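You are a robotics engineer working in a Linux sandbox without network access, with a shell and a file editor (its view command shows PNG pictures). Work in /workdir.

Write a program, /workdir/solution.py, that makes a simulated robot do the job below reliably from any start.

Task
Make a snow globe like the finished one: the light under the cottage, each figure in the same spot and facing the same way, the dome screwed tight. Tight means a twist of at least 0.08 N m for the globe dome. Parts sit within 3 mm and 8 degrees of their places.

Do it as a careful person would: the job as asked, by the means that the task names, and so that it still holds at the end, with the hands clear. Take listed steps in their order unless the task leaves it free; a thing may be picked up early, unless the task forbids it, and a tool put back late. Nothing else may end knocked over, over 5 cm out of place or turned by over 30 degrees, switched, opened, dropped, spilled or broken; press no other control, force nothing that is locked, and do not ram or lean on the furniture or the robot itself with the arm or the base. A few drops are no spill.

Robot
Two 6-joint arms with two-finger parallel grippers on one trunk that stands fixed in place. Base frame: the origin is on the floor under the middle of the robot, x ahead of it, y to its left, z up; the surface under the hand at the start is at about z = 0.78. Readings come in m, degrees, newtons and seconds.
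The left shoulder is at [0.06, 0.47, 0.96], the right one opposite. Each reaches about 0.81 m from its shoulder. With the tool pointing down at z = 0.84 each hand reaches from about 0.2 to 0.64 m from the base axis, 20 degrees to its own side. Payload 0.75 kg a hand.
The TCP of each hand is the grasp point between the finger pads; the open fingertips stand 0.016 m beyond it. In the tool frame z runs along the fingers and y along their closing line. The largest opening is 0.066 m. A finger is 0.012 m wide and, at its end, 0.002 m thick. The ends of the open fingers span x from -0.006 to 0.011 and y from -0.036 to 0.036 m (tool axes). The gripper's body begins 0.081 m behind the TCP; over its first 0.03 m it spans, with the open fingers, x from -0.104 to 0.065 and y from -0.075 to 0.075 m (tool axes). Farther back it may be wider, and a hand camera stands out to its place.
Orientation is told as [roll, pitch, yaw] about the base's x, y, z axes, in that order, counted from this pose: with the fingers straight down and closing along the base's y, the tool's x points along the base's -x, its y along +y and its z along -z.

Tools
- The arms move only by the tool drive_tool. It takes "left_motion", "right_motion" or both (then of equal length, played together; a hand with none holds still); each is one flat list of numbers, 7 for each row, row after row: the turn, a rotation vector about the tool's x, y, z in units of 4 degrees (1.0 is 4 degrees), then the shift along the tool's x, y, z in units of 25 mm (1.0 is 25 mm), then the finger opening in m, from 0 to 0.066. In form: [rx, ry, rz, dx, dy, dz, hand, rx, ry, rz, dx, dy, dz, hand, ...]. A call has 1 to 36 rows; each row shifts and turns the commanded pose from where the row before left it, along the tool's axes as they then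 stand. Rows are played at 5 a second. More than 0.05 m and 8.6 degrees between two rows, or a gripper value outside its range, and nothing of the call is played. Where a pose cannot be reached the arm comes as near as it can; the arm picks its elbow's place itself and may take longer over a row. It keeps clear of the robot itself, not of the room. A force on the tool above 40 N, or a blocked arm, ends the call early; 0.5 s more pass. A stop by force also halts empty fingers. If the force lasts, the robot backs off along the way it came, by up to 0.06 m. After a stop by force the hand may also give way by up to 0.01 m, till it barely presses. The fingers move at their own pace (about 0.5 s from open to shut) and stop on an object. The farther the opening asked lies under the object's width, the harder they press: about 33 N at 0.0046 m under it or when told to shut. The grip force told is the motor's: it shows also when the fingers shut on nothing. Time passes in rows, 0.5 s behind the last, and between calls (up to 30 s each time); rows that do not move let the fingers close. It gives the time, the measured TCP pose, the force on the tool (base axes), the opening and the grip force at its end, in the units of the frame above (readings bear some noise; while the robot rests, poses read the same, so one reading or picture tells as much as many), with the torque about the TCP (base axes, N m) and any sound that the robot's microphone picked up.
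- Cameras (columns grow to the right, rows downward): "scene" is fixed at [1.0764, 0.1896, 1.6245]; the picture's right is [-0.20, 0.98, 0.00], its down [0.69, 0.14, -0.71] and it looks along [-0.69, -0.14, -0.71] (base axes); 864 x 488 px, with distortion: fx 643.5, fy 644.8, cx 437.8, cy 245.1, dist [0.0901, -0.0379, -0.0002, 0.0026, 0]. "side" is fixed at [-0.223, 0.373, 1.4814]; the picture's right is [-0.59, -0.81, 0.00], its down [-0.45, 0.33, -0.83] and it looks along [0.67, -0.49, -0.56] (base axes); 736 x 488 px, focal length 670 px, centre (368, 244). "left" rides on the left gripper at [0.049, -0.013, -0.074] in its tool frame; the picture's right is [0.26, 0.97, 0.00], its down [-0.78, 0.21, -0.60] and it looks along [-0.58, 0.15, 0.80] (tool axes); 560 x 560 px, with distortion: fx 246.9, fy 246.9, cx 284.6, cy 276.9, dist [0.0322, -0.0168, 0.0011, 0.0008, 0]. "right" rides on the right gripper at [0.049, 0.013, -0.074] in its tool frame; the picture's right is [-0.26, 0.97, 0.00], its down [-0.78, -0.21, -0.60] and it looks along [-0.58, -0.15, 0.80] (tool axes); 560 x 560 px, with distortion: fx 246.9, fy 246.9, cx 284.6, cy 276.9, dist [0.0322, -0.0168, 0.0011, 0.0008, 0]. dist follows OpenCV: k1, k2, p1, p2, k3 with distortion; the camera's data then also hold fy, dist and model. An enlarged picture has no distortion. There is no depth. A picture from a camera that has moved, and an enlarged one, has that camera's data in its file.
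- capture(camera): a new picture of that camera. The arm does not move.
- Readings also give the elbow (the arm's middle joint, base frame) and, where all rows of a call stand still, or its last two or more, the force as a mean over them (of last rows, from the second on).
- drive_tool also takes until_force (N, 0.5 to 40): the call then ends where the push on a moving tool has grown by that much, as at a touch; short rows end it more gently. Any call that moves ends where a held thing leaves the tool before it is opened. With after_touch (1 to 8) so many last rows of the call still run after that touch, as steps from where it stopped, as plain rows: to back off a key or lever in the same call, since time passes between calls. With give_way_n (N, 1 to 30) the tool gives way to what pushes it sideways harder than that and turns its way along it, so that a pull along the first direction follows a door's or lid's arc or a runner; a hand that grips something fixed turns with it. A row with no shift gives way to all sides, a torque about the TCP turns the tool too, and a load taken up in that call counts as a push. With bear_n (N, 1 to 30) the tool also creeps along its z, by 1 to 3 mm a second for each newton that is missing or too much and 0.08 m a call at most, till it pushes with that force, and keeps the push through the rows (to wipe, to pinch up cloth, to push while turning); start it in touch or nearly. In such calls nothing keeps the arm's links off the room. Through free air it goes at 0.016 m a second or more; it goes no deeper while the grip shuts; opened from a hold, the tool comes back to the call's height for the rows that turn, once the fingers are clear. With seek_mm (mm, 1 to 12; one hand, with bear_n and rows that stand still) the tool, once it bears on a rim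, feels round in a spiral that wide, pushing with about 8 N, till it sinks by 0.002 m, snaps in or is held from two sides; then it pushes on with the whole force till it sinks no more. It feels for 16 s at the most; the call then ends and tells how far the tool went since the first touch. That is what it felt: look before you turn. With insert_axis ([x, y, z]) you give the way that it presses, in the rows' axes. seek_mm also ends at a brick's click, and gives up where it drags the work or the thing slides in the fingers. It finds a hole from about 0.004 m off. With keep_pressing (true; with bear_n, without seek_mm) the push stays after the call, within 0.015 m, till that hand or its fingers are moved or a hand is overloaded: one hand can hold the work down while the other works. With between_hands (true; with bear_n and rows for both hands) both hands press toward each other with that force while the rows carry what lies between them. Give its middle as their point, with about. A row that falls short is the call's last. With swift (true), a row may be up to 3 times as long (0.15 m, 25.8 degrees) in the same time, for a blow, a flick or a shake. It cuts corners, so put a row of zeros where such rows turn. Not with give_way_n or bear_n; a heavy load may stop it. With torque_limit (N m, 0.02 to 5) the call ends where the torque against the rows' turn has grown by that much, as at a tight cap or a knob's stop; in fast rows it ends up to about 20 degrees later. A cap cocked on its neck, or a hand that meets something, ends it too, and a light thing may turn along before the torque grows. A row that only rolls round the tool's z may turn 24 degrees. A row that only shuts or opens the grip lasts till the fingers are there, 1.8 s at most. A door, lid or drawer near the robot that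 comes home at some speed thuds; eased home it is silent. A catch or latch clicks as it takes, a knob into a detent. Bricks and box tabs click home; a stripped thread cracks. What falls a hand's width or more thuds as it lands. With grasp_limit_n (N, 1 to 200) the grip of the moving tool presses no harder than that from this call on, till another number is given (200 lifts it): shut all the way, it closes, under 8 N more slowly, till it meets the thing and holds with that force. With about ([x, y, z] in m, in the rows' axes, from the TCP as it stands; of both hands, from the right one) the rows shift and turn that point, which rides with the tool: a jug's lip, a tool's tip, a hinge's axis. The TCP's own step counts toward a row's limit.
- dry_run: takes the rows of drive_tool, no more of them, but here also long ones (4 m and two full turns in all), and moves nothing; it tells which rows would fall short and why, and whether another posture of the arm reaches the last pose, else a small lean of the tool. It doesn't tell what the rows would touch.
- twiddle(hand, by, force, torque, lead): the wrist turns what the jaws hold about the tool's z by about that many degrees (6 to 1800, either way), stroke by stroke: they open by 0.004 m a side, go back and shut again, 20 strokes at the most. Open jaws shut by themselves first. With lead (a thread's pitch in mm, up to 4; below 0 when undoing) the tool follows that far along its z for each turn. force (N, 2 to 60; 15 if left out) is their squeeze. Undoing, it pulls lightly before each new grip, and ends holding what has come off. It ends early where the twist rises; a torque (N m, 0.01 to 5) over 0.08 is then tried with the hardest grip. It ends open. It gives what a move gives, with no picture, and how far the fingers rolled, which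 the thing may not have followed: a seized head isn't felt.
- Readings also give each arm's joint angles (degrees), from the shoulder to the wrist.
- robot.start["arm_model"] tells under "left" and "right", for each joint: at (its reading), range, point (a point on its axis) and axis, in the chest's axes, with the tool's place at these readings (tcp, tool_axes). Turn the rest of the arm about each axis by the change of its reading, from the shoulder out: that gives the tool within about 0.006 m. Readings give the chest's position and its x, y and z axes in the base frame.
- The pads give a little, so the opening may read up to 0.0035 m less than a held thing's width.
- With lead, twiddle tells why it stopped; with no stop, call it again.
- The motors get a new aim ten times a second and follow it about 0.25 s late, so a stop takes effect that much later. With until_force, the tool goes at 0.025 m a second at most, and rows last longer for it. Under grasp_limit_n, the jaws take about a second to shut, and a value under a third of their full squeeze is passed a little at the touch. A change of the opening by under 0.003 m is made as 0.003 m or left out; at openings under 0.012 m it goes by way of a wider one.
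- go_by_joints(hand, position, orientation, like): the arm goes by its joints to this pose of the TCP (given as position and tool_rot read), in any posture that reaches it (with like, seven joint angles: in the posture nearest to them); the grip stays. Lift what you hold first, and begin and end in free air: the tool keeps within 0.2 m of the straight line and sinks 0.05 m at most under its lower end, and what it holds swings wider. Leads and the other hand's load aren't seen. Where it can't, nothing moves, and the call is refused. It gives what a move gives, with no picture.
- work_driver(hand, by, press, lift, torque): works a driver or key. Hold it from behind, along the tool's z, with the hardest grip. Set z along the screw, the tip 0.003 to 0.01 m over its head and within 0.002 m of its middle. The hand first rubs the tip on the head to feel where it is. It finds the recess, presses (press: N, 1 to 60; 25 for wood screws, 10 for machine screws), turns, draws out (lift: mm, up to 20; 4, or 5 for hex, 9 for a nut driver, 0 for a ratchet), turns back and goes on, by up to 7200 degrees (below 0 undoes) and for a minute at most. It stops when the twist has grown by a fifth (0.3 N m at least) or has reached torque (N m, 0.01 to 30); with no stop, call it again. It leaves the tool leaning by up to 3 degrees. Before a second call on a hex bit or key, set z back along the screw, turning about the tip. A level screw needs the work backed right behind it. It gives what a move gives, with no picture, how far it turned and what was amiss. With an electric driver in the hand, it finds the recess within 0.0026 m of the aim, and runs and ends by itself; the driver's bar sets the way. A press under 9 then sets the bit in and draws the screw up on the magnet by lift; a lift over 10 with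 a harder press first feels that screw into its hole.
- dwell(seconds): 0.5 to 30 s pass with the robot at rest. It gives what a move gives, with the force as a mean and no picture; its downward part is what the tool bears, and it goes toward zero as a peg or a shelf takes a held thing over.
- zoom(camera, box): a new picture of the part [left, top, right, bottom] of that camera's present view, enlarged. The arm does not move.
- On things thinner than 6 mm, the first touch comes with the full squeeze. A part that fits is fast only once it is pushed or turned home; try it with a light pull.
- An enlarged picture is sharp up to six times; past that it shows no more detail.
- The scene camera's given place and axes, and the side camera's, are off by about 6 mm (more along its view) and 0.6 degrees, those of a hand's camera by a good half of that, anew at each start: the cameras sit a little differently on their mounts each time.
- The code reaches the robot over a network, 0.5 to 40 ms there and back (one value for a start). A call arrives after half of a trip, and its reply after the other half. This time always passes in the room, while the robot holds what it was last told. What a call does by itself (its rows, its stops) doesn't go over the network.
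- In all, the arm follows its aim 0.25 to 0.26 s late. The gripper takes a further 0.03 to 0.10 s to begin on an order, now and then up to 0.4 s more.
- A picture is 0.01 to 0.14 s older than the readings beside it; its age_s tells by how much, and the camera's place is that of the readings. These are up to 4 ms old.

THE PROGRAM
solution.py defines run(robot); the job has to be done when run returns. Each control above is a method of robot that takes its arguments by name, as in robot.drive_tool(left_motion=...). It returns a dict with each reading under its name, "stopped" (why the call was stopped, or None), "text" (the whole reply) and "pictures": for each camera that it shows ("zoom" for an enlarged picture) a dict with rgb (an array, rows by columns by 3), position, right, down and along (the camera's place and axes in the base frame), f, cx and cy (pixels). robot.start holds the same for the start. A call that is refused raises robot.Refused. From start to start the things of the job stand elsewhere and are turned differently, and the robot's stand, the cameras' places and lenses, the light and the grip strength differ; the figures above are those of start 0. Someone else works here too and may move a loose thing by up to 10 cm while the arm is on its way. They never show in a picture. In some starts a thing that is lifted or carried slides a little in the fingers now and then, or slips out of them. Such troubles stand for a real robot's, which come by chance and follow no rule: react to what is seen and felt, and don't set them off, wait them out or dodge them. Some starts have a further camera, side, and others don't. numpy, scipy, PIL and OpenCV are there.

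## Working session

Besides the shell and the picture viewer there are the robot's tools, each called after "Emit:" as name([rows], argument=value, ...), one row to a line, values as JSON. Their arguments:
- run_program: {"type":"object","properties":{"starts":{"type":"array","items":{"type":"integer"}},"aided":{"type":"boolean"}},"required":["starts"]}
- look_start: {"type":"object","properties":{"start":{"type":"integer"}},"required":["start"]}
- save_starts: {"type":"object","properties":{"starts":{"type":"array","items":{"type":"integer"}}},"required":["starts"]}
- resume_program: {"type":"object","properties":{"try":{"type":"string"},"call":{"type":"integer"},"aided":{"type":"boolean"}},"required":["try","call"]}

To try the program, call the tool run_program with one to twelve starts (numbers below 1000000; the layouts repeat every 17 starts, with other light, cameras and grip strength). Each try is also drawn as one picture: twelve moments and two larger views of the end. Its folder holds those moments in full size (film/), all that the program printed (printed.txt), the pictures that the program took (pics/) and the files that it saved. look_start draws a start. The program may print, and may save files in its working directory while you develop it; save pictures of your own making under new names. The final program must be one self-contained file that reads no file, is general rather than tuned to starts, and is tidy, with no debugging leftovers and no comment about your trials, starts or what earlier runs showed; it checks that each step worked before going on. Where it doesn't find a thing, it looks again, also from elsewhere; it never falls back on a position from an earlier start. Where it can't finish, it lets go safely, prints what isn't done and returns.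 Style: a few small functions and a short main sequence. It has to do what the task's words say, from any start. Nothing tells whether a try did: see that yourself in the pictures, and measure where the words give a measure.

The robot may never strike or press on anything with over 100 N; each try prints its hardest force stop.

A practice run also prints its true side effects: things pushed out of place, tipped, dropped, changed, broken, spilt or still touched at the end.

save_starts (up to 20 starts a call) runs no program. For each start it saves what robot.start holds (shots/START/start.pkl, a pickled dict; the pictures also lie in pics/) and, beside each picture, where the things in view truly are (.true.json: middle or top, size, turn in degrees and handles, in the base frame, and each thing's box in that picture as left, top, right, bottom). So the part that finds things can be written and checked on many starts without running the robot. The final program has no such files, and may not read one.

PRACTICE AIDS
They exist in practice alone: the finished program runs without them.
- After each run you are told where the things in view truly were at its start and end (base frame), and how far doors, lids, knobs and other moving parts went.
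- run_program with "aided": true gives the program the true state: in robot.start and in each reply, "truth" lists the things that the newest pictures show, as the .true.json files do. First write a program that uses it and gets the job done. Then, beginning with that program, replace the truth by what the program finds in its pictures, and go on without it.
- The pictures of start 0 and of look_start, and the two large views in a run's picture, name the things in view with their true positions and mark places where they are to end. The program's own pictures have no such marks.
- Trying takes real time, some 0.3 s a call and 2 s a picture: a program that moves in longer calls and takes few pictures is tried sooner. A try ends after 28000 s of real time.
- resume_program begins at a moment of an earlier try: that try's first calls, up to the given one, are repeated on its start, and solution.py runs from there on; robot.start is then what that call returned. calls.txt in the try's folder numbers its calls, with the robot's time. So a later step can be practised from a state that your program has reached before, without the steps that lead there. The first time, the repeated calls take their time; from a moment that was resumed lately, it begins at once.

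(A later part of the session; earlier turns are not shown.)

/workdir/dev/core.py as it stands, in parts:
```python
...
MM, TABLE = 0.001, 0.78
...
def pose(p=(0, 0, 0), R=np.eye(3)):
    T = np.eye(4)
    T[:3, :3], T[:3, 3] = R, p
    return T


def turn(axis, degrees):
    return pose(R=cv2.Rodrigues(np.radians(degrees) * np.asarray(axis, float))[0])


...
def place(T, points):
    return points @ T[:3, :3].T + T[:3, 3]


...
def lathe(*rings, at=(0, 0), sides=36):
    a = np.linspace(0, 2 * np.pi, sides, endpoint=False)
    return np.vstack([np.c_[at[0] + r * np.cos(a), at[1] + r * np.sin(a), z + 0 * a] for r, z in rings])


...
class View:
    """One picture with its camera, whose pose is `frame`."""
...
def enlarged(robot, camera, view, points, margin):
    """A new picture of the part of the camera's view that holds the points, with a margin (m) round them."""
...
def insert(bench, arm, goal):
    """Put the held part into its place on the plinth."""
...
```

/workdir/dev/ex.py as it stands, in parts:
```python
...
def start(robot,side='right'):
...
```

Emit:
resume_program(try="056_start305", call=556, aided=true)

```text
start 305: the program ran to its end; ended at 943 s after 14 calls; force stops 0; side effects: none; picture: runs/061_start305/film.png
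truly, at the start (base frame, m): globe plinth middle [0.337, -0.065, 0.798], turned 102.0 degrees; button light middle [0.409, 0.109, 0.792], turned -25.0 degrees; toy cottage middle [0.276, 0.155, 0.795], turned -171.0 degrees; tall fir middle [0.5, 0.066, 0.818], turned -114.0 degrees; small fir middle [0.263, 0.264, 0.807], turned 59.0 degrees; toy deer middle [0.325, 0.202, 0.81], turned -90.0 degrees; toy lantern middle [0.395, 0.258, 0.819], turned -90.0 degrees; globe dome middle [0.351, -0.227, 0.85], turned -96.0 degrees; figure board middle [0.36, 0.203, 0.788], turned -90.0 degrees; fox card middle [0.579, 0.377, 0.781], turned -48.0 degrees; frosted paper sprig middle [0.604, 0.401, 0.78], turned 45.0 degrees; paper hat cutout middle [0.576, 0.478, 0.781], turned 101.0 degrees; paper deer cutout middle [0.627, 0.382, 0.781], turned 23.0 degrees; paper leaf middle [0.636, 0.385, 0.78], turned 85.0 degrees; paper baubles cutout middle [0.627, 0.457, 0.782], turned -131.0 degrees; plywood sledge shape middle [0.611, 0.492, 0.783], turned 70.0 degrees
truly, at the end (base frame, m): globe plinth middle [0.337, -0.062, 0.798], turned 102.0 degrees; toy cottage middle [0.316, -0.066, 0.832], turned 102.0 degrees; tall fir middle [0.337, -0.099, 0.844], turned -92.0 degrees; small fir middle [0.322, -0.028, 0.833], turned -174.0 degrees; toy deer middle [0.367, -0.07, 0.83], turned 102.0 degrees; toy lantern middle [0.362, -0.035, 0.839], turned -95.0 degrees; globe dome middle [0.337, -0.062, 0.882], turned 16.0 degrees; figure board middle [0.36, 0.201, 0.788], turned -89.0 degrees; clear wrapper middle [0.587, 0.072, 0.785], its own corners [[0.553, 0.076, 0.78], [0.561, 0.051, 0.78], [0.62, 0.075, 0.78], [0.615, 0.089, 0.781]], 72% lying open; paste spatula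 middle [0.676, -0.006, 0.787], turned -147.0 degrees; small sorting dish middle [0.625, -0.19, 0.793], turned -90.0 degrees; soft dusting brush middle [0.524, -0.31, 0.785], turned -87.0 degrees; finished snow globe middle [0.344, -0.396, 0.863], turned -105.0 degrees; flat paintbrush middle [0.559, -0.3, 0.785], turned -82.0 degrees; fine paintbrush middle [0.65, 0.05, 0.783], turned 23.0 degrees; paper hat cutout middle [0.576, 0.478, 0.781], turned 101.0 degrees
a pos [0.345, -0.0606, 0.952] F [-9.4, -12.4, -5.9] Tq [0.26, -0.23, -0.06] gap 0.0246 26.5 
    pl ([0.337, -0.064, 0.798], 103.0, 0, 0.78) dome ([0.34, -0.062, 0.884], 17.0, 3, 0.809) cot (0, 0.812) []
s0 pos [0.3452, -0.0607, 0.9519] F [5.2, 8.8, 3.8] Tq [-0.37, 0.15, -0.01] gap 0.0246 26.9 
    pl ([0.337, -0.064, 0.798], 103.0, 0, 0.78) dome ([0.34, -0.063, 0.884], 17.0, 3, 0.809) cot (0, 0.812) []
s1 pos [0.3443, -0.0614, 0.9502] F [10.4, 16.5, 7.7] Tq [-0.3, 0.09, -0.03] gap 0.0244 26.8 
    pl ([0.337, -0.062, 0.798], 102.0, 0, 0.78) dome ([0.34, -0.062, 0.883], 16.0, 2, 0.811) cot (0, 0.812) []
s2 pos [0.3419, -0.0629, 0.9492] F [11.1, 17.8, 8.1] Tq [-0.38, -0.01, 0.02] gap 0.0244 27.3 
    pl ([0.338, -0.062, 0.798], 102.0, 0, 0.78) dome ([0.338, -0.062, 0.882], 16.0, 0, 0.811) cot (0, 0.812) []
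s3 pos [0.3408, -0.064, 0.949] F [11.6, 17.9, 8.3] Tq [-0.43, 0.23, 0.03] gap 0.0244 26.8 
    pl ([0.337, -0.062, 0.798], 102.0, 0, 0.78) dome ([0.338, -0.063, 0.882], 16.0, 0, 0.811) cot (0, 0.812) []
s4 pos [0.3404, -0.0646, 0.9493] F [14.3, 20.8, 7.5] Tq [-0.15, 0.16, 0.07] gap 0.0244 27.1 
    pl ([0.337, -0.062, 0.799], 102.0, 1, 0.78) dome ([0.337, -0.063, 0.882], 16.0, 1, 0.811) cot (1, 0.812) []
open pos [0.3393, -0.0673, 0.9463] F [7.9, 11.6, 2.3] Tq [-0.12, 0.17, 0.01] gap 0.0374 0.0 
    pl ([0.337, -0.062, 0.798], 102.0, 0, 0.78) dome ([0.337, -0.062, 0.882], 16.0, 0, 0.811) cot (0, 0.812) []
```

```bash
cd /workdir; cat src/b_view.py; sed -n 60,190p src/a_geom.py
```

```text
# ---------------------------------------------------------------- pictures and pose fitting

TINTS = {  # ln(red / green), ln(blue / green), how far each may be off, and the range of brightness
    "white": (0, 0, 0.08, 0.1, 110, 999), "pale": (0.025, -0.025, 0.11, 0.14, 40, 999),
    "black": (0.04, -0.03, 0.18, 0.2, 1, 110), "hole": (0, 0, 9, 9, 1, 170),
    "red": (0.95, -0.03, 0.55, 0.2, 25, 999), "green": (-0.42, -0.33, 0.27, 0.26, 9, 999),
    "yellow": (0.12, -0.72, 0.16, 0.33, 80, 999), "gold": (0.15, -0.6, 0.16, 0.35, 45, 999),
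    "tan": (0.13, -0.26, 0.12, 0.15, 45, 999), "pane": (0.1, -0.56, 0.18, 0.42, 60, 999),
    "brown": (0.3, -0.32, 0.26, 0.33, 9, 175), "wood": (0.2, -0.34, 0.12, 0.2, 55, 999)}


class View:
    """One picture with its camera, whose pose is `frame`."""

    def __init__(self, picture):
        self.rgb = cv2.GaussianBlur(np.asarray(picture["rgb"], np.float32), (0, 0), 0.7)
        self.frame = pose(picture["position"], np.c_[picture["right"], picture["down"], picture["along"]])
        self.f = np.array([picture["f"], picture.get("fy", picture["f"])])
        self.centre = np.array([picture["cx"], picture["cy"]])
        self.k1, self.k2 = picture.get("dist", (0, 0))[:2]
        self.size = np.array(self.rgb.shape[1::-1])
        self.tints = {}

    @property
    def eye(self):
        return self.frame[:3, 3]

    def pixels(self, points):
        x, y, z = np.tensordot(self.frame[:3, :3], points - self.eye, (0, -1))
        z = z.clip(0.005)
        r = ((x * x + y * y) / (z * z)).clip(max=3)
        scale = (1 + self.k1 * r + self.k2 * r * r) / z
        return np.stack([self.centre[0] + self.f[0] * scale * x, self.centre[1] + self.f[1] * scale * y], -1)

    def pixel_size(self, point):
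        return max((point - self.eye) @ self.frame[:3, 2], 0.02) / self.f[0]

    def shows(self, points, margin=2):
        uv = self.pixels(points)
        return ((uv > margin) & (uv < self.size - 1 - margin)).all(-1)

    def sample(self, image, points, border=cv2.BORDER_CONSTANT):
        """The image's values at a two-dimensional array of points in space."""
        uv = self.pixels(points).astype(np.float32) - 0.5
        return cv2.remap(image, uv[..., 0], uv[..., 1], cv2.INTER_LINEAR, borderMode=border)

    def tint(self, colour):
        """For each pixel: how well it suits the colour (0 to 1), and its own colour on a scale where 1 is a clear step."""
        if colour not in self.tints:
            u, v, du, dv, dark, bright = TINTS[colour]
            r, g, b = np.log(self.rgb + 8).transpose(2, 0, 1)
            light = self.rgb.max(2) + 1
            miss = ((r - g - u) / du) ** 2 + ((b - g - v) / dv) ** 2
            suits = 1 / (1 + miss ** 3 + (dark / light) ** 8 + (light / bright) ** 8)
            self.tints[colour] = np.dstack([suits, np.sqrt(self.rgb) / 3])
        return self.tints[colour]


def enlarged(robot, camera, view, points, margin):
    """A new picture of the part of the camera's view that holds the points, with a margin (m) round them."""
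    uv = view.pixels(points).clip(0, view.size)
    span = np.ptp(uv, axis=0) + 2 * margin / view.pixel_size(points.mean(0))
    half = view.size * np.clip((span / view.size).max(), 1 / 6, 1) / 2
    centre = ((uv.min(0) + uv.max(0)) / 2).clip(half, view.size - half)
    return robot.zoom(camera=camera, box=np.r_[centre - half, centre + half].round().tolist())["pictures"]["zoom"]


def pasted(pictures, size, scale):
    """One view, enlarged by scale, made of several pictures of the same camera."""
    whole = {key: value * scale if key in ("f", "cx", "cy") else value for key, value in pictures[0].items()}
    canvas = np.zeros((round(size[1] * scale), round(size[0] * scale), 3), np.uint8)
    for part in pictures:
        s = whole["f"] / part["f"]
        shift = [whole[c] - s * part[c] + (s - 1) / 2 for c in ("cx", "cy")]
        cv2.warpAffine(part["rgb"], np.c_[s * np.eye(2), shift], canvas.shape[1::-1], canvas, borderMode=cv2.BORDER_TRANSPARENT)
    return View({**whole, "rgb": canvas})


def grid(reach, step, a=X, b=Y):
    s = np.arange(-round(reach / step), round(reach / step) + 1) * step
    return (s[:, None, None] * a + s[:, None] * b).reshape(-1, 3)


def match(view, shape, poses, shifts, grain, others=()):
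    """Of all the poses, each shifted in all the ways, the one whose outline best parts its colours from the rest."""
    best = 0.0, poses[0]
    for T in poses:
        points, out, _, colours, crease = shape.outline(T, view.eye, others)
        score, total, counted = np.zeros(len(shifts)), 0, view.shows(points) & ~crease
        for colour in set(colours[counted]):
            k = np.flatnonzero((colours == colour) & counted)
            weight, k = min(len(k), 40) ** 0.5, k[::len(k) // 40 + 1]
            inner, outer = (view.sample(view.tint(colour), points[k] + s * out[k] + shifts[:, None]) for s in (-grain, grain))
            contrast = np.sqrt((inner - outer) ** 2 @ np.ones(4, np.float32)).clip(max=1)
            score += weight * np.log(0.02 + (inner[..., 0] * (0.2 + 0.8 * contrast)).mean(1))
            total += weight
        if total and np.exp(score.max() / total) > best[0]:
            best = np.exp(score.max() / total), pose(shifts[score.argmax()]) @ T
    return best


def edge_candidates(view, outline, reach):
    """For each outline point, offsets (m) of the picture's edges across it, and how well each suits."""
    points, out, along, colours, crease = outline
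    pixel = view.pixel_size(points.mean(0))
    n = int(np.clip(reach / pixel, 4, 80)) + 3
    offsets = np.arange(-n, n + 1) * pixel
    across = points[:, None] + out[:, None] * offsets[:, None]
    rgb = np.mean([view.sample(view.rgb, across + s * pixel * along[:, None], cv2.BORDER_REPLICATE) for s in (-1.5, 0, 1.5)], 0)
    slope = norm(rgb[:, 2:] - rgb[:, :-2], axis=2) / np.sqrt(rgb[:, 1:-1].mean(2) + 20)
    before, mid, after = slope[:, 1:-3], slope[:, 2:-2], slope[:, 3:-1]
    shift = 0.5 * (before - after) / np.minimum(before - 2 * mid + after, -1e-6)
    sharp = (mid - 0.5 * (slope[:, :-4] + slope[:, 4:])).clip(0) * ((mid > before) & (mid >= after))
    tint = np.zeros(across.shape[:2])
    for colour in set(colours):
        tint[colours == colour] = view.sample(view.tint(colour), across[colours == colour])[..., 0]
    inner, outer = tint[:, :-6], tint[:, 6:]
    suits = np.where(crease[:, None], np.maximum(inner, outer), inner * (1 - 0.3 * outer))
    return offsets[3:-3] + pixel * shift.clip(-0.5, 0.5), sharp ** 2 / (sharp ** 2 + 0.3 ** 2) * (0.1 + 0.9 * suits), pixel


def refine(view, shape, T, spread, reach=2 * MM, others=(), pivot=None):
    """Fit the shape's pose to the picture's edges. `spread` is how far T may be off (mm x 3, degrees x 3) at the pivot,
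    or else at its origin. Gives the pose and the share of its outline that was found."""
    start, share, lever = T, 0.0, np.eye(6)
    lever[:3, 3:] = 0 if pivot is None else np.cross(np.eye(3), pivot - T[:3, 3]).T
    prior = lever.T @ np.diag((np.array(spread) * np.r_[MM, MM, MM, np.radians([1, 1, 1])]) ** -2.0) @ lever
    for width in reach * np.array([1, 0.6, 0.3, 0.12, 0.05]):
        outline = shape.outline(T, view.eye, others)
        outline = [a[view.shows(outline[0])] for a in outline]
        points, out, crease = outline[0], outline[1], outline[4]
        if (~crease).sum() < 12:
            return start, 0.0
        offsets, weight, pixel = edge_candidates(view, outline, 2 * width)
        J = np.c_[out, np.cross(points - T[:3, 3], out)]
        step, drift = np.zeros(6), step_to(start, T)
        for sigma in np.maximum(width * np.linspace(0.7, 0.35, 6), 0.8 * pixel):
            w = weight * np.exp(-0.5 * ((offsets - (J @ step)[:, None]) / sigma) ** 2)
            w /= (w.sum(1, keepdims=True) + 0.15) * (sigma + 0.1 * MM) ** 2 * len(points) / 100
            step = np.linalg.solve(J.T @ (J * w.sum(1)[:, None]) + prior, J.T @ (w * offsets).sum(1) - prior @ drift)
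        T = nudged(T, step)
        near = abs(offsets - (J @ step)[:, None]) < pixel + 0.15 * MM
        share = (weight * near).max(1)[~crease].mean()
    return T, share


def support(view, shape, T, others=()):
    """How well the picture bears out a pose: the length of the edges that are found in it, times their share."""
    outline = shape.outline(T, view.eye, others)
    if len(outline[0]) < 3:
        return 0.0
    offsets, weight, pixel = edge_candidates(view, outline, 0)
    lengths = norm(np.cross(outline[2], unit(outline[0] - view.eye)), axis=1)
    return ((weight * (abs(offsets) < pixel + 0.15 * MM)).max(1) @ lengths) ** 2 / lengths.sum()


# ---------------------------------------------------------------- finding things

Kind = collections.namedtuple("Kind", "colour grain least yaws lying")
KINDS = {  # telling colour, search step, the share that must be seen, yaws to try, and how else it may lie (turns about x and y)
    "plinth": Kind("white", 2.5 * MM, 0.28, range(0, 360, 6), []),
    "sample": Kind("gold", 2.5 * MM, 0.26, [0], []),
    "dome": Kind("gold", 2.5 * MM, 0.28, [0], []),
    "board": Kind("wood", 3 * MM, 0.42, range(0, 180, 3), []),
    "cottage": Kind("red", 1.5 * MM, 0.5, range(0, 180, 10), [(137.4, 0), (85.6, 0), (0, 87.8)]),
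    "tall fir": Kind("green", 1.5 * MM, 0.44, [0], [(0, 97.1)]),
    "small fir": Kind("green", 1.5 * MM, 0.44, [0], [(0, 99.9)]),
    "lantern": Kind("yellow", 1.2 * MM, 0.44, [0], [(0, 90)]),
    "deer": Kind("brown", 1.2 * MM, 0.44, range(0, 360, 10), [(90, 0), (-90, 0)]),
    "light": Kind("yellow", 1.2 * MM, 0.44, [0], [(0, 90)])}


def resting(name, xy, level, lying=(0, 0), yaw=0):
    """The pose of a thing that rests at this level with its middle over xy."""
    T = turn(Z, yaw) @ turn(X, lying[0]) @ turn(Y, lying[1])
    corners = place(T, SHAPES[name].corners)
    return pose([*(xy - place(T, SHAPES[name].middle)[:2]), level - corners[:, 2].min()]) @ T


def facing(view, T):
    """The cottage's pose, turned so that its window is on the side where it is seen; None if no long wall tells."""
    for U in (T, T @ turn(Z, 180)):
        window = place(U, np.array([7, -14, 14]) * MM + grid(4 * MM, MM, X, Z))
        if unit(window[0] - view.eye) @ U[:3, 1] > 0.22:
            pane, wall = (view.sample(view.tint(colour), window[None])[..., 0].mean() for colour in ("pane", "red"))
            if pane > 0.3 or wall > 0.6:
                return U if pane > 0.3 else U @ turn(Z, 180)
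    return None


def faced(name, view, T):
    """A thing's pose, put right if it is the cottage and the view shows it the other way round."""
    U = facing(view, T) if name == "cottage" else None
    return T if U is None else U


def spun(name, T, degrees):
    """The thing's pose turned about the upright through its middle."""
    middle = place(T, SHAPES[name].middle)
    return pose(middle) @ turn(Z, degrees) @ pose(-middle) @ T


# ---------------------------------------------------------------- shapes

class Shape:
    """A body made of convex pieces (colour, corners in mm), with points along its edges."""

    def __init__(self, *pieces, spacing=0.8):
        self.pieces, self.planes, rows = pieces, [], []
        for k, (_, corners) in enumerate(pieces):
            hull = ConvexHull(np.array(corners, float) * MM)
            faces = hull.equations
            self.planes.append(faces[np.unique(faces.round(5), axis=0, return_index=True)[1]])
            for i, c in itertools.product(range(len(faces)), range(3)):
                j = hull.neighbors[i, c]
                if j > i and faces[i, :3] @ faces[j, :3] < 0.99999:
                    a, b = hull.points[np.delete(hull.simplices[i], c)]
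                    n = max(1, round(norm(b - a) / (spacing * MM)))
                    rows += [[*(a + (b - a) * (s + 0.5) / n), *unit(b - a), *faces[i, :3], *faces[j, :3], k]
                             for s in range(n)]
        rows = np.array(rows)
        colours = np.array([colour for colour, _ in pieces])[rows[:, 12].astype(int)]
        seam = np.zeros(len(rows), bool)
        for (colour, _), planes in zip(pieces, self.planes):
            for one, other in (rows[:, 6:9], rows[:, 9:12]), (rows[:, 9:12], rows[:, 6:9]):
                seam |= (colours == colour) & (depth(planes, rows[:, :3] + (0.4 * one - 0.1 * other) * MM) < 0)
        self.points, self.along, self.left, self.right = np.split(rows[~seam, :12], 4, axis=1)
        self.colours = colours[~seam]
        self.corners = np.vstack([corners for _, corners in pieces]) * MM
        self.middle = (self.corners.min(0) + self.corners.max(0)) / 2
        self.radius = norm(self.corners - self.middle, axis=1).max()

    def hides(self, eye, points):
        """Which of the points (own frame) cannot be seen from the eye."""
        hidden = np.zeros(len(points), bool)
        for planes in self.planes:
            start = planes[:, :3] @ eye[:, None] + planes[:, 3:] + 0.03 * MM
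            rate = planes[:, :3] @ (points - eye).T
            at = -start / np.where(abs(rate) < 1e-12, 1e-12, rate)
            hidden |= np.where(rate < 0, at, 0).max(0) < np.where(rate >= 0, at, 1).min(0).clip(max=1)
        return hidden

    def outline(self, T, eye, others=()):
        """The visible edges at pose T: points, outward and lengthwise directions, colours, and which are creases."""
        own_eye = place(inv(T), eye)
        ray = self.points - own_eye
        a, b = (ray * self.left).sum(1), (ray * self.right).sum(1)
        crease = (a < 0) & (b < 0) & ((self.left * self.right).sum(1) < 0.75)
        keep = np.flatnonzero((a * b < 0) | crease)
        keep = keep[~self.hides(own_eye, self.points[keep])]
        for shape, U in others:
            keep = keep[~shape.hides(place(inv(U), eye), place(inv(U) @ T, self.points[keep]))]
        out = unit(np.cross(self.along[keep], ray[keep]))
        out *= np.sign((out * (self.left + self.right)[keep]).sum(1) + 1e-9)[:, None]
        return (place(T, self.points[keep]), out @ T[:3, :3].T, self.along[keep] @ T[:3, :3].T,
                self.colours[keep], crease[keep])


def depth(planes, points):
    """Roughly how far the points lie outside a convex piece (below 0: inside)."""
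    return (points @ planes[:, :3].T + planes[:, 3]).max(-1)


def lathe(*rings, at=(0, 0), sides=36):
    a = np.linspace(0, 2 * np.pi, sides, endpoint=False)
    return np.vstack([np.c_[at[0] + r * np.cos(a), at[1] + r * np.sin(a), z + 0 * a] for r, z in rings])


def hoop(inner, outer, height, sides=48):
    corners = lathe((inner, 0), (inner, height), (outer, 0), (outer, height), sides=sides).reshape(4, sides, 3)
    return [corners[:, [k - 1, k]].reshape(-1, 3) for k in range(sides)]


def box(xs, ys, zs):
    return np.array(list(itertools.product(xs, ys, zs)))


def slab(half, *xz):
    return np.array([(x, y, z) for x, z in xz for y in (-half, half)])


def fir(*tiers):
    return Shape(("tan", lathe((3.2, 0), (4, 0.8), (4, 9.5))), ("tan", lathe((8, 9.5), (8, 19.5))),
                 *[("green", lathe((r, z), (r, z + 3), (top_r, top_z))) for r, z, top_r, top_z in tiers])


FINGER = np.array([[16, 0, 9.3, 0, 1.85], [-25, -14.5, 17.7, 3.9, 19.3], [-75, -22, 34, 3, 32]])  # z, x span, y span


def fingers(gap, stages=2):
    """The two fingers in the tool's frame; with one stage, only their well-known outer ends."""
    cuts = [[box((a, b), side * (gap / MM / 2 + np.array([c, d])), [z]) for z, a, b, c, d in FINGER] for side in (-1, 1)]
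    return Shape(*[("black", np.vstack(cut[k:k + 2])) for cut in cuts for k in range(stages)], spacing=stages ** 4)


DEER_SIDE = [
    [(-11.4, 13.3), (-8.4, 13.3), (-7.7, 24.3), (-10.5, 24.3)], [(-6.4, 13.3), (-3.6, 13.3), (-4.1, 24.3), (-6.7, 24.3)],
    [(1.2, 13.3), (4.1, 13.3), (4.3, 24.3), (1.6, 24.3)], [(6.5, 13.3), (9.3, 13.3), (8.3, 24.3), (5.5, 24.3)],
    [(-10.5, 24.1), (8.3, 24.3), (9.5, 28.8), (8.8, 31.1), (4.6, 33.2), (-7.7, 32.8), (-10.7, 30.3), (-11.3, 27.8)],
    [(4.6, 33.2), (7.3, 39.6), (10.3, 40), (10.7, 35.6), (8.8, 31.1)],
    [(10.3, 40), (14.7, 38.8), (15.5, 36.9), (14.2, 35.1), (10.7, 35.6)],
    [(3.8, 46.5), (4.9, 47.1), (8.7, 40.8), (7.3, 39.6)], [(11.1, 46.6), (12.3, 46.1), (10.3, 40), (8.7, 40.8)],
    [(-14, 32.7), (-13, 33.9), (-9.4, 31.8), (-11, 29.8)]]
SHAPES = {
    "light": Shape(("pale", lathe((7.2, 0), (8, 0.8), (8, 16))), ("yellow", lathe((4, 16), (4, 21), (2, 24)))),
    "cottage": Shape(("red", box((-18, 18), (-14, 14), (0, 26))),
                     ("white", np.vstack([box((-19, 19), (-16, 16), (26, 26.4)), box((-19, 19), [0], [41])]))),
    "tall fir": fir((12.9, 19.5, 7.05, 38.17), (10.57, 38.17, 4.56, 56.83), (7.69, 56.83, 0.7, 75.5)),
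    "small fir": fir((10.91, 19.5, 5.95, 30.83), (8.93, 30.83, 3.87, 42.17), (6.55, 42.17, 0.6, 53.5)),
    "lantern": Shape(("black", lathe((3.2, 0), (4, 0.8), (4, 9.5))), ("black", lathe((7, 9.5), (7, 17.5), (3, 20.5))),
                     ("black", lathe((3, 20.5), (3, 48.5))), ("yellow", lathe((6, 48.5), (6, 57.5))),
                     ("black", lathe((7, 57.5), (7, 59.5), (1, 65.5)))),
    "deer": Shape(("brown", box((-7, 7), (-4, 4), (0, 9.5))), ("brown", box((-13, 13), (-4, 4), (9.5, 13.4))),
                  *[("brown", slab(4, *corners)) for corners in DEER_SIDE]),
    "board": Shape(("wood", box((-85, 85), (-62.5, 62.5), (15.8, 16))),
                   ("brown", box((-84.8, 84.8), (-62.3, 62.3), (0, 15.9))), spacing=3),
    "dome": Shape(*[("gold", arc) for arc in hoop(55.6, 60, 11.2)],
                  ("gold", lathe((13.1, 123.4), (13.1, 137.3), (7, 141), sides=108)), spacing=3.5),
    "plinth": Shape(("red", lathe((66, 0), (66, 5), sides=72)), ("red", lathe((63, 5), (63, 10), (61, 25), sides=72)),
                    ("white", lathe((54.05, 35.9), (54.05, 36), sides=72)),
                    *[("hole", lathe((4.25, 36), (4.25, 36.02), at=at, sides=24)) for at in ((-36, 8), (36, 8), (22, -30))],
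                    ("hole", box((-21.25, -6.75), (-32.25, -23.75), (36, 36.02))),
                    ("white", box((-18.4, 18.4), (7.6, 36.4), (36, 36.02))), spacing=1.5),
}
SEATS = {  # where each part's foot belongs in the plinth's frame, as in the finished globe
    "light": (0, 22, 25), "cottage": (0, 22, 32), "tall fir": (-36, 8, 26.5), "small fir": (36, 8, 26.5),
    "deer": (-14, -28, 26.5), "lantern": (22, -30, 26.5), "dome": (0, 0, 25)}
RIMS = {"light": 7, "cottage": 4, "dome": 11}      # how deep each goes into the plinth (mm); pegs go 9.5 mm deep
THREAD, PITCH = 6.5 * MM, 4 * MM                   # how high above its seat the loose dome rests, and its way in one turn
SHAPES["sample"] = Shape(*SHAPES["plinth"].pieces[:2], ("gold", lathe((60, 25), (60, 36.2), sides=48)),
                         ("white", lathe((54, 36.2), (54, 36.3))), ("gold", SHAPES["dome"].pieces[-1][1][::3] + 25 * Z), spacing=2)
```

```bash
cd /workdir; cat dev/t17.py; cat dev/dv.py; cat dev/data.py; cat dev/judge.py; df -h /workdir | tail -1; ls runs | wc -l; for d in runs/05[0-6]*; do echo $d $(ls $d/pics | wc -l); done
```

```text
import sys,time,core
from emu import *
INV={v:k for k,v in NAMES.items()}
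fits=[];wide=[];old=core.examine
def rf(b,n,v,*a):
    r=old(b,n,v,*a);(wide if v is view else fits).append((v,SHAPES[n],r[1],r[0]));return r
core.examine=rf
want=[int(a) for a in sys.argv[1:]];ims=[];labs=[]
for s,TR,log in runs():
    if want and s not in want: continue
    scene,look,R=emulator(log);o=[]
    b=Bench.__new__(Bench);b.things={};b.done=[];b.doubted=collections.defaultdict(list);b.shapes=SHAPES;b.robot=R();b.robot.start={'pictures':{'scene':log[0]['pic']}};view,look=next(viewpoints(b));t0=time.process_time();ref=None
    for n in KINDS:
        fits.clear();wide.clear();T=find(b,n,view,look);t=TR[INV[n]];q='/'.join(f'{max(f[3] for f in fits if f[0] is v)*100:.0f}' for v in dict.fromkeys(f[0] for f in fits))+'('+','.join(f'{x*100:.0f}' for x in sorted([f[3] for f in wide])[::-1][:2])+')'
        if T is None:
            o.append(f'{n[:3]} MISS {q}')
            for f in sorted(wide,key=lambda f:-f[3])[:2]+sorted(fits,key=lambda f:-f[3])[:1]: ims.append(draw(f[0],[(f[1],f[2])],size=300));labs.append(f'{s} {n} {f[3]:.2f}')
            continue
        b.things[n]=T;c=place(T,SHAPES[n].corners);z=c[:,2].min()-t['foot_top_z'][0];c=(c.min(0)+c.max(0))/2 if t['tilt']>10 else place(T,SHAPES[n].middle)
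        d=(c-t['centre'])/MM;y=(heading(T[:,0])-t['yaw']+180)%360-180
        if n in('board',): y=(y+90)%180-90
        o.append(f"{n[:3]} "+(f"{d[0]:.0f},{d[1]:.0f} " if n in('plinth','light') or norm(d)>30 else '')+(f'DZ{z/MM:.0f} ' if abs(z)>2*MM else '')+(f'Y{y:.0f} ' if n not in(*ROUND,'sample') and abs(y)>3 else '')+(f"TILT{angle(T[:3,2],Z):.0f}/{t['tilt']} " if abs(angle(T[:3,2],Z)-t['tilt'])>4 else '')+q)
    print(s,f'{time.process_time()-t0:.0f}s',' | '.join(o),flush=True)
if ims: mont(ims[:20],f'm{1+(want[:1]>[107])}.png',5,1,labs)
import json,pickle,glob
from core import *
from mont import mont
def load(f):
    p=json.load(open(f+'.json'));p['rgb']=cv2.imread(f+'.png')[:,:,::-1].copy()
    return p
def draw(view,items,others=(),crop=None,size=500,gamma=1):
    """items: [(shape,T)]; crop to them"""
    P=[s.outline(T,view.eye,others)[0] for s,T in items]
    uv=view.pixels(np.vstack(P))
    if crop is False: lo,w=np.zeros(2),view.size.max()
    else:
        lo,hi=uv.min(0).clip(0,view.size),uv.max(0).clip(0,view.size);w=(hi-lo).max()*1.2+10;lo=(lo+hi)/2-w/2
    s=size/w
    im=cv2.warpAffine((255*(view.rgb[:,:,::-1]/255)**gamma).astype(np.uint8),np.array([[s,0,-(lo[0]-.5)*s-.5],[0,s,-(lo[1]-.5)*s-.5]]),(size,size),flags=cv2.INTER_CUBIC)
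    for u in (uv-lo)*s-.5: cv2.circle(im,tuple(np.round(u.clip(-999,9999)*16).astype(int)),10,(255,0,255),-1,cv2.LINE_AA,4)
    return im
def shift_search(view,shape,T,rng,others=()):
    o=shape.outline(T,view.eye,others);k=view.shows(o[0],-50);P,out=o[0][k][::2],o[1][k][::2]
    uv=view.pixels(P);n=unit(view.pixels(P+out*1e-4)-uv)
    d=((P-view.eye)@view.frame[:3,2]).mean();px=d/view.f[0]
    s=max(1.,0.25*MM/px)
    g=cv2.GaussianBlur(view.rgb,(0,0),s);b=np.sqrt(g.mean(2)+20)[...,None]
    gx=cv2.Sobel(g,-1,1,0)/b;gy=cv2.Sobel(g,-1,0,1)/b
    r=np.arange(-rng/px,rng/px,1.5*s);D=np.stack(np.meshgrid(r,r),-1).reshape(-1,2)
    sc=[]
    for Dk in np.array_split(D,len(D)//2000+1):
        m=(uv[None]+Dk[:,None]-.5).astype(np.float32)
        e=norm(cv2.remap(gx,m[...,0],m[...,1],1)*n[:,:1]+cv2.remap(gy,m[...,0],m[...,1],1)*n[:,1:],axis=2)
        sc.append((e*e/(e*e+9)).mean(1))
    t=D[np.concatenate(sc).argmax()]*px
    return nudged(T,np.r_[view.frame[:3,:2]@t,0,0,0])
from scipy.spatial import cKDTree
from scipy.optimize import least_squares
def fit_shape(fn,par,free,obs,rounds=3,spacing=.5,verbose=True):
    """obs: list of [view,T,spread,(kwargs)]"""
    par=dict(par)
    for rd in range(rounds):
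        E=[]
        for o in obs:
            sh=Shape(fn(**par,**(o[3] if len(o)>3 else {})),spacing)
            if o[2] is not None: o[1],q=refine(o[0],sh,o[1],o[2],(1.5 if rd==0 else .6)*MM)
            else: q=0
            ol=sh.outline(o[1],o[0].eye);ol=[a[o[0].shows(ol[0])] for a in ol]
            rr=(1.0 if rd==0 else .5 if rd==1 else .3)*MM
            off,w,px=edge_candidates(o[0],ol,rr);w=w*np.exp(-.5*(off/rr)**2);j=w.argmax(1);i=np.arange(len(j));k=w[i,j]>.3
            E.append((o[0].pixels(ol[0]+ol[1]*off[i,j][:,None])[k],px,q))
        def res(x):
            p={**par,**dict(zip(free,x))};r=[(x[:len(free)]-[par[k] for k in free])*.05]
            key=tuple(x[:len(free)])
            for n,(o,(uv,px,q)) in enumerate(zip(obs,E)):
                kw=o[3] if len(o)>3 else {}
                kk=(key,str(kw))
                if kk not in cache: cache[kk]=Shape(fn(**p,**kw),spacing)
                sh=cache[kk]
                d=x[len(free)+6*n:][:6]
                sp=np.array(o[2] if o[2] is not None else [1e-6]*6)*np.r_[1e3,1e3,1e3,1,1,1]
                T=nudged(o[1],d*np.r_[MM,MM,MM,np.radians([1,1,1])])
                kk=(kk,n,tuple(d))
                if kk not in cache:
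                    P,out=sh.outline(T,o[0].eye)[:2];a=o[0].pixels(P);nn=unit(o[0].pixels(P+out*1e-4)-a)
                    j=cKDTree(a).query(uv)[1];cache[kk]=((uv-a[j])*nn[j]).sum(1)*px*1e3*np.sign(nn[j]@[.6,.8])
                r+=[cache[kk],d/np.maximum(sp,1e-3)*.1]
            return np.concatenate(r)
        cache={}
        x=np.r_[[par[k] for k in free],np.zeros(6*len(obs))]
        for it in range(3):
            r0=res(x);J=np.array([(res(x+.05*e)-r0)/.05 for e in np.eye(len(x))]).T
            bad=(abs(J[:,:len(free)]).max(1,initial=0)>3)&(np.arange(len(r0))>=len(free))
            w=1/(1+(r0/(.3 if rd==0 else .1))**2);w[bad]=0;w[:len(free)]=1
            x=x-np.linalg.solve(J.T@(J*w[:,None])+1e-3*np.eye(len(x)),J.T@(w*r0));cache={}
        par.update(zip(free,map(float,x[:len(free)])))
        for n,o in enumerate(obs): o[1]=nudged(o[1],x[len(free)+6*n:][:6]*np.r_[MM,MM,MM,np.radians([1,1,1])])
    if verbose: print({k:round(v,2) for k,v in par.items()},'med',np.median(abs(r0)).round(3),[round(float(e[2]),2) for e in E])
    return par
import pickle,glob
from core import *
NAMES={'globe plinth':'plinth','globe dome':'dome','figure board':'board','button light':'light','toy cottage':'cottage','tall fir':'tall fir','small fir':'small fir','toy deer':'deer','toy lantern':'lantern','finished snow globe':'sample'}
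def truth_pose(t):
    T=pose([*t['centre'][:2],t['foot_top_z'][0]])@turn(Z,t['yaw'])
    if t['name']=='toy deer': T=T@pose([-.00075,0,0])
    return T
def runs(pat='../runs/0[01][92]_start1??'):
    for d in sorted(glob.glob(pat)):
        try: TR,log=pickle.load(open(d+'/out.pkl','rb'))
        except FileNotFoundError: continue
        for l in log: l['pic']['rgb']=cv2.imdecode(l['pic']['rgb'],1);l['zoom']='dist' not in l['pic']
        yield int(d.split('start')[1]),TR,log
"""judge the end state of the last batch from the reply's true places (paste the 'at the end' lines on stdin)"""
import sys,re,numpy as np
S={'button light':(0,22,37),'toy cottage':(0,22,52.5),'tall fir':(-36,8,64.2),'small fir':(36,8,53.2),'toy deer':(-13.3,-28,50),'toy lantern':(22,-30,59.2),'globe dome':(0,0,95.5)}
for line in sys.stdin:
    th={m[0].strip():(np.array(eval(m[1]))*1e3,float(m[2])) for m in re.findall(r'([a-z ]+) middle (\[[^]]*\]), turned (-?[\d.]+)',line)}
    if 'globe plinth' not in th: continue
    p,a=th['globe plinth'];c,s=np.cos(np.radians(a)),np.sin(np.radians(a));R=np.array([[c,-s,0],[s,c,0],[0,0,1]]);p[2]=780
    print(*[f"{n.split()[-2 if 'fir' in n else -1]} {np.linalg.norm(R.T@(th[n][0]-p)-v):.1f}"+(f"/{(th[n][1]-a+180)%360-180:.0f}deg" if n in('toy cottage','toy deer') else '') if n in th else n+' unseen' for n,v in S.items()],sep=' | ')
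/dev/vda        252G   11G   71G  14% /
124
runs/050_start226 444
runs/050_start229 452
runs/050_start230 454
runs/050_start241 284
runs/051_start227 238
runs/051_start229 414
runs/051_start231 1212
runs/051_start232 236
runs/052_start231 182
runs/053_start229 114
runs/054_start229 346
runs/054_start234 568
runs/054_start236 332
runs/054_start237 362
runs/055_start300 456
runs/055_start301 346
runs/055_start302 444
runs/055_start303 344
runs/056_start304 566
runs/056_start305 622
runs/056_start306 324
runs/056_start307 498
```

```bash
cd /workdir; cat > solution.py <<'F'
import sys; sys.path.insert(0,'/workdir/dev')
import pickle
from core import *
def run(robot):
    scene=View(robot.start["pictures"]["scene"])
    T={t['name']:t for t in robot.capture(camera='scene')['truth']}
    t=T['finished snow globe']
    P=pose([*t['centre'][:2],TABLE])@turn(Z,t['yaw'])
    pic=enlarged(robot,'scene',scene,place(P,lathe((66,0),(50,105))*MM),15*MM)
    pickle.dump((t,pic),open('sample.pkl','wb'))
F
```

```text
(no output)
```

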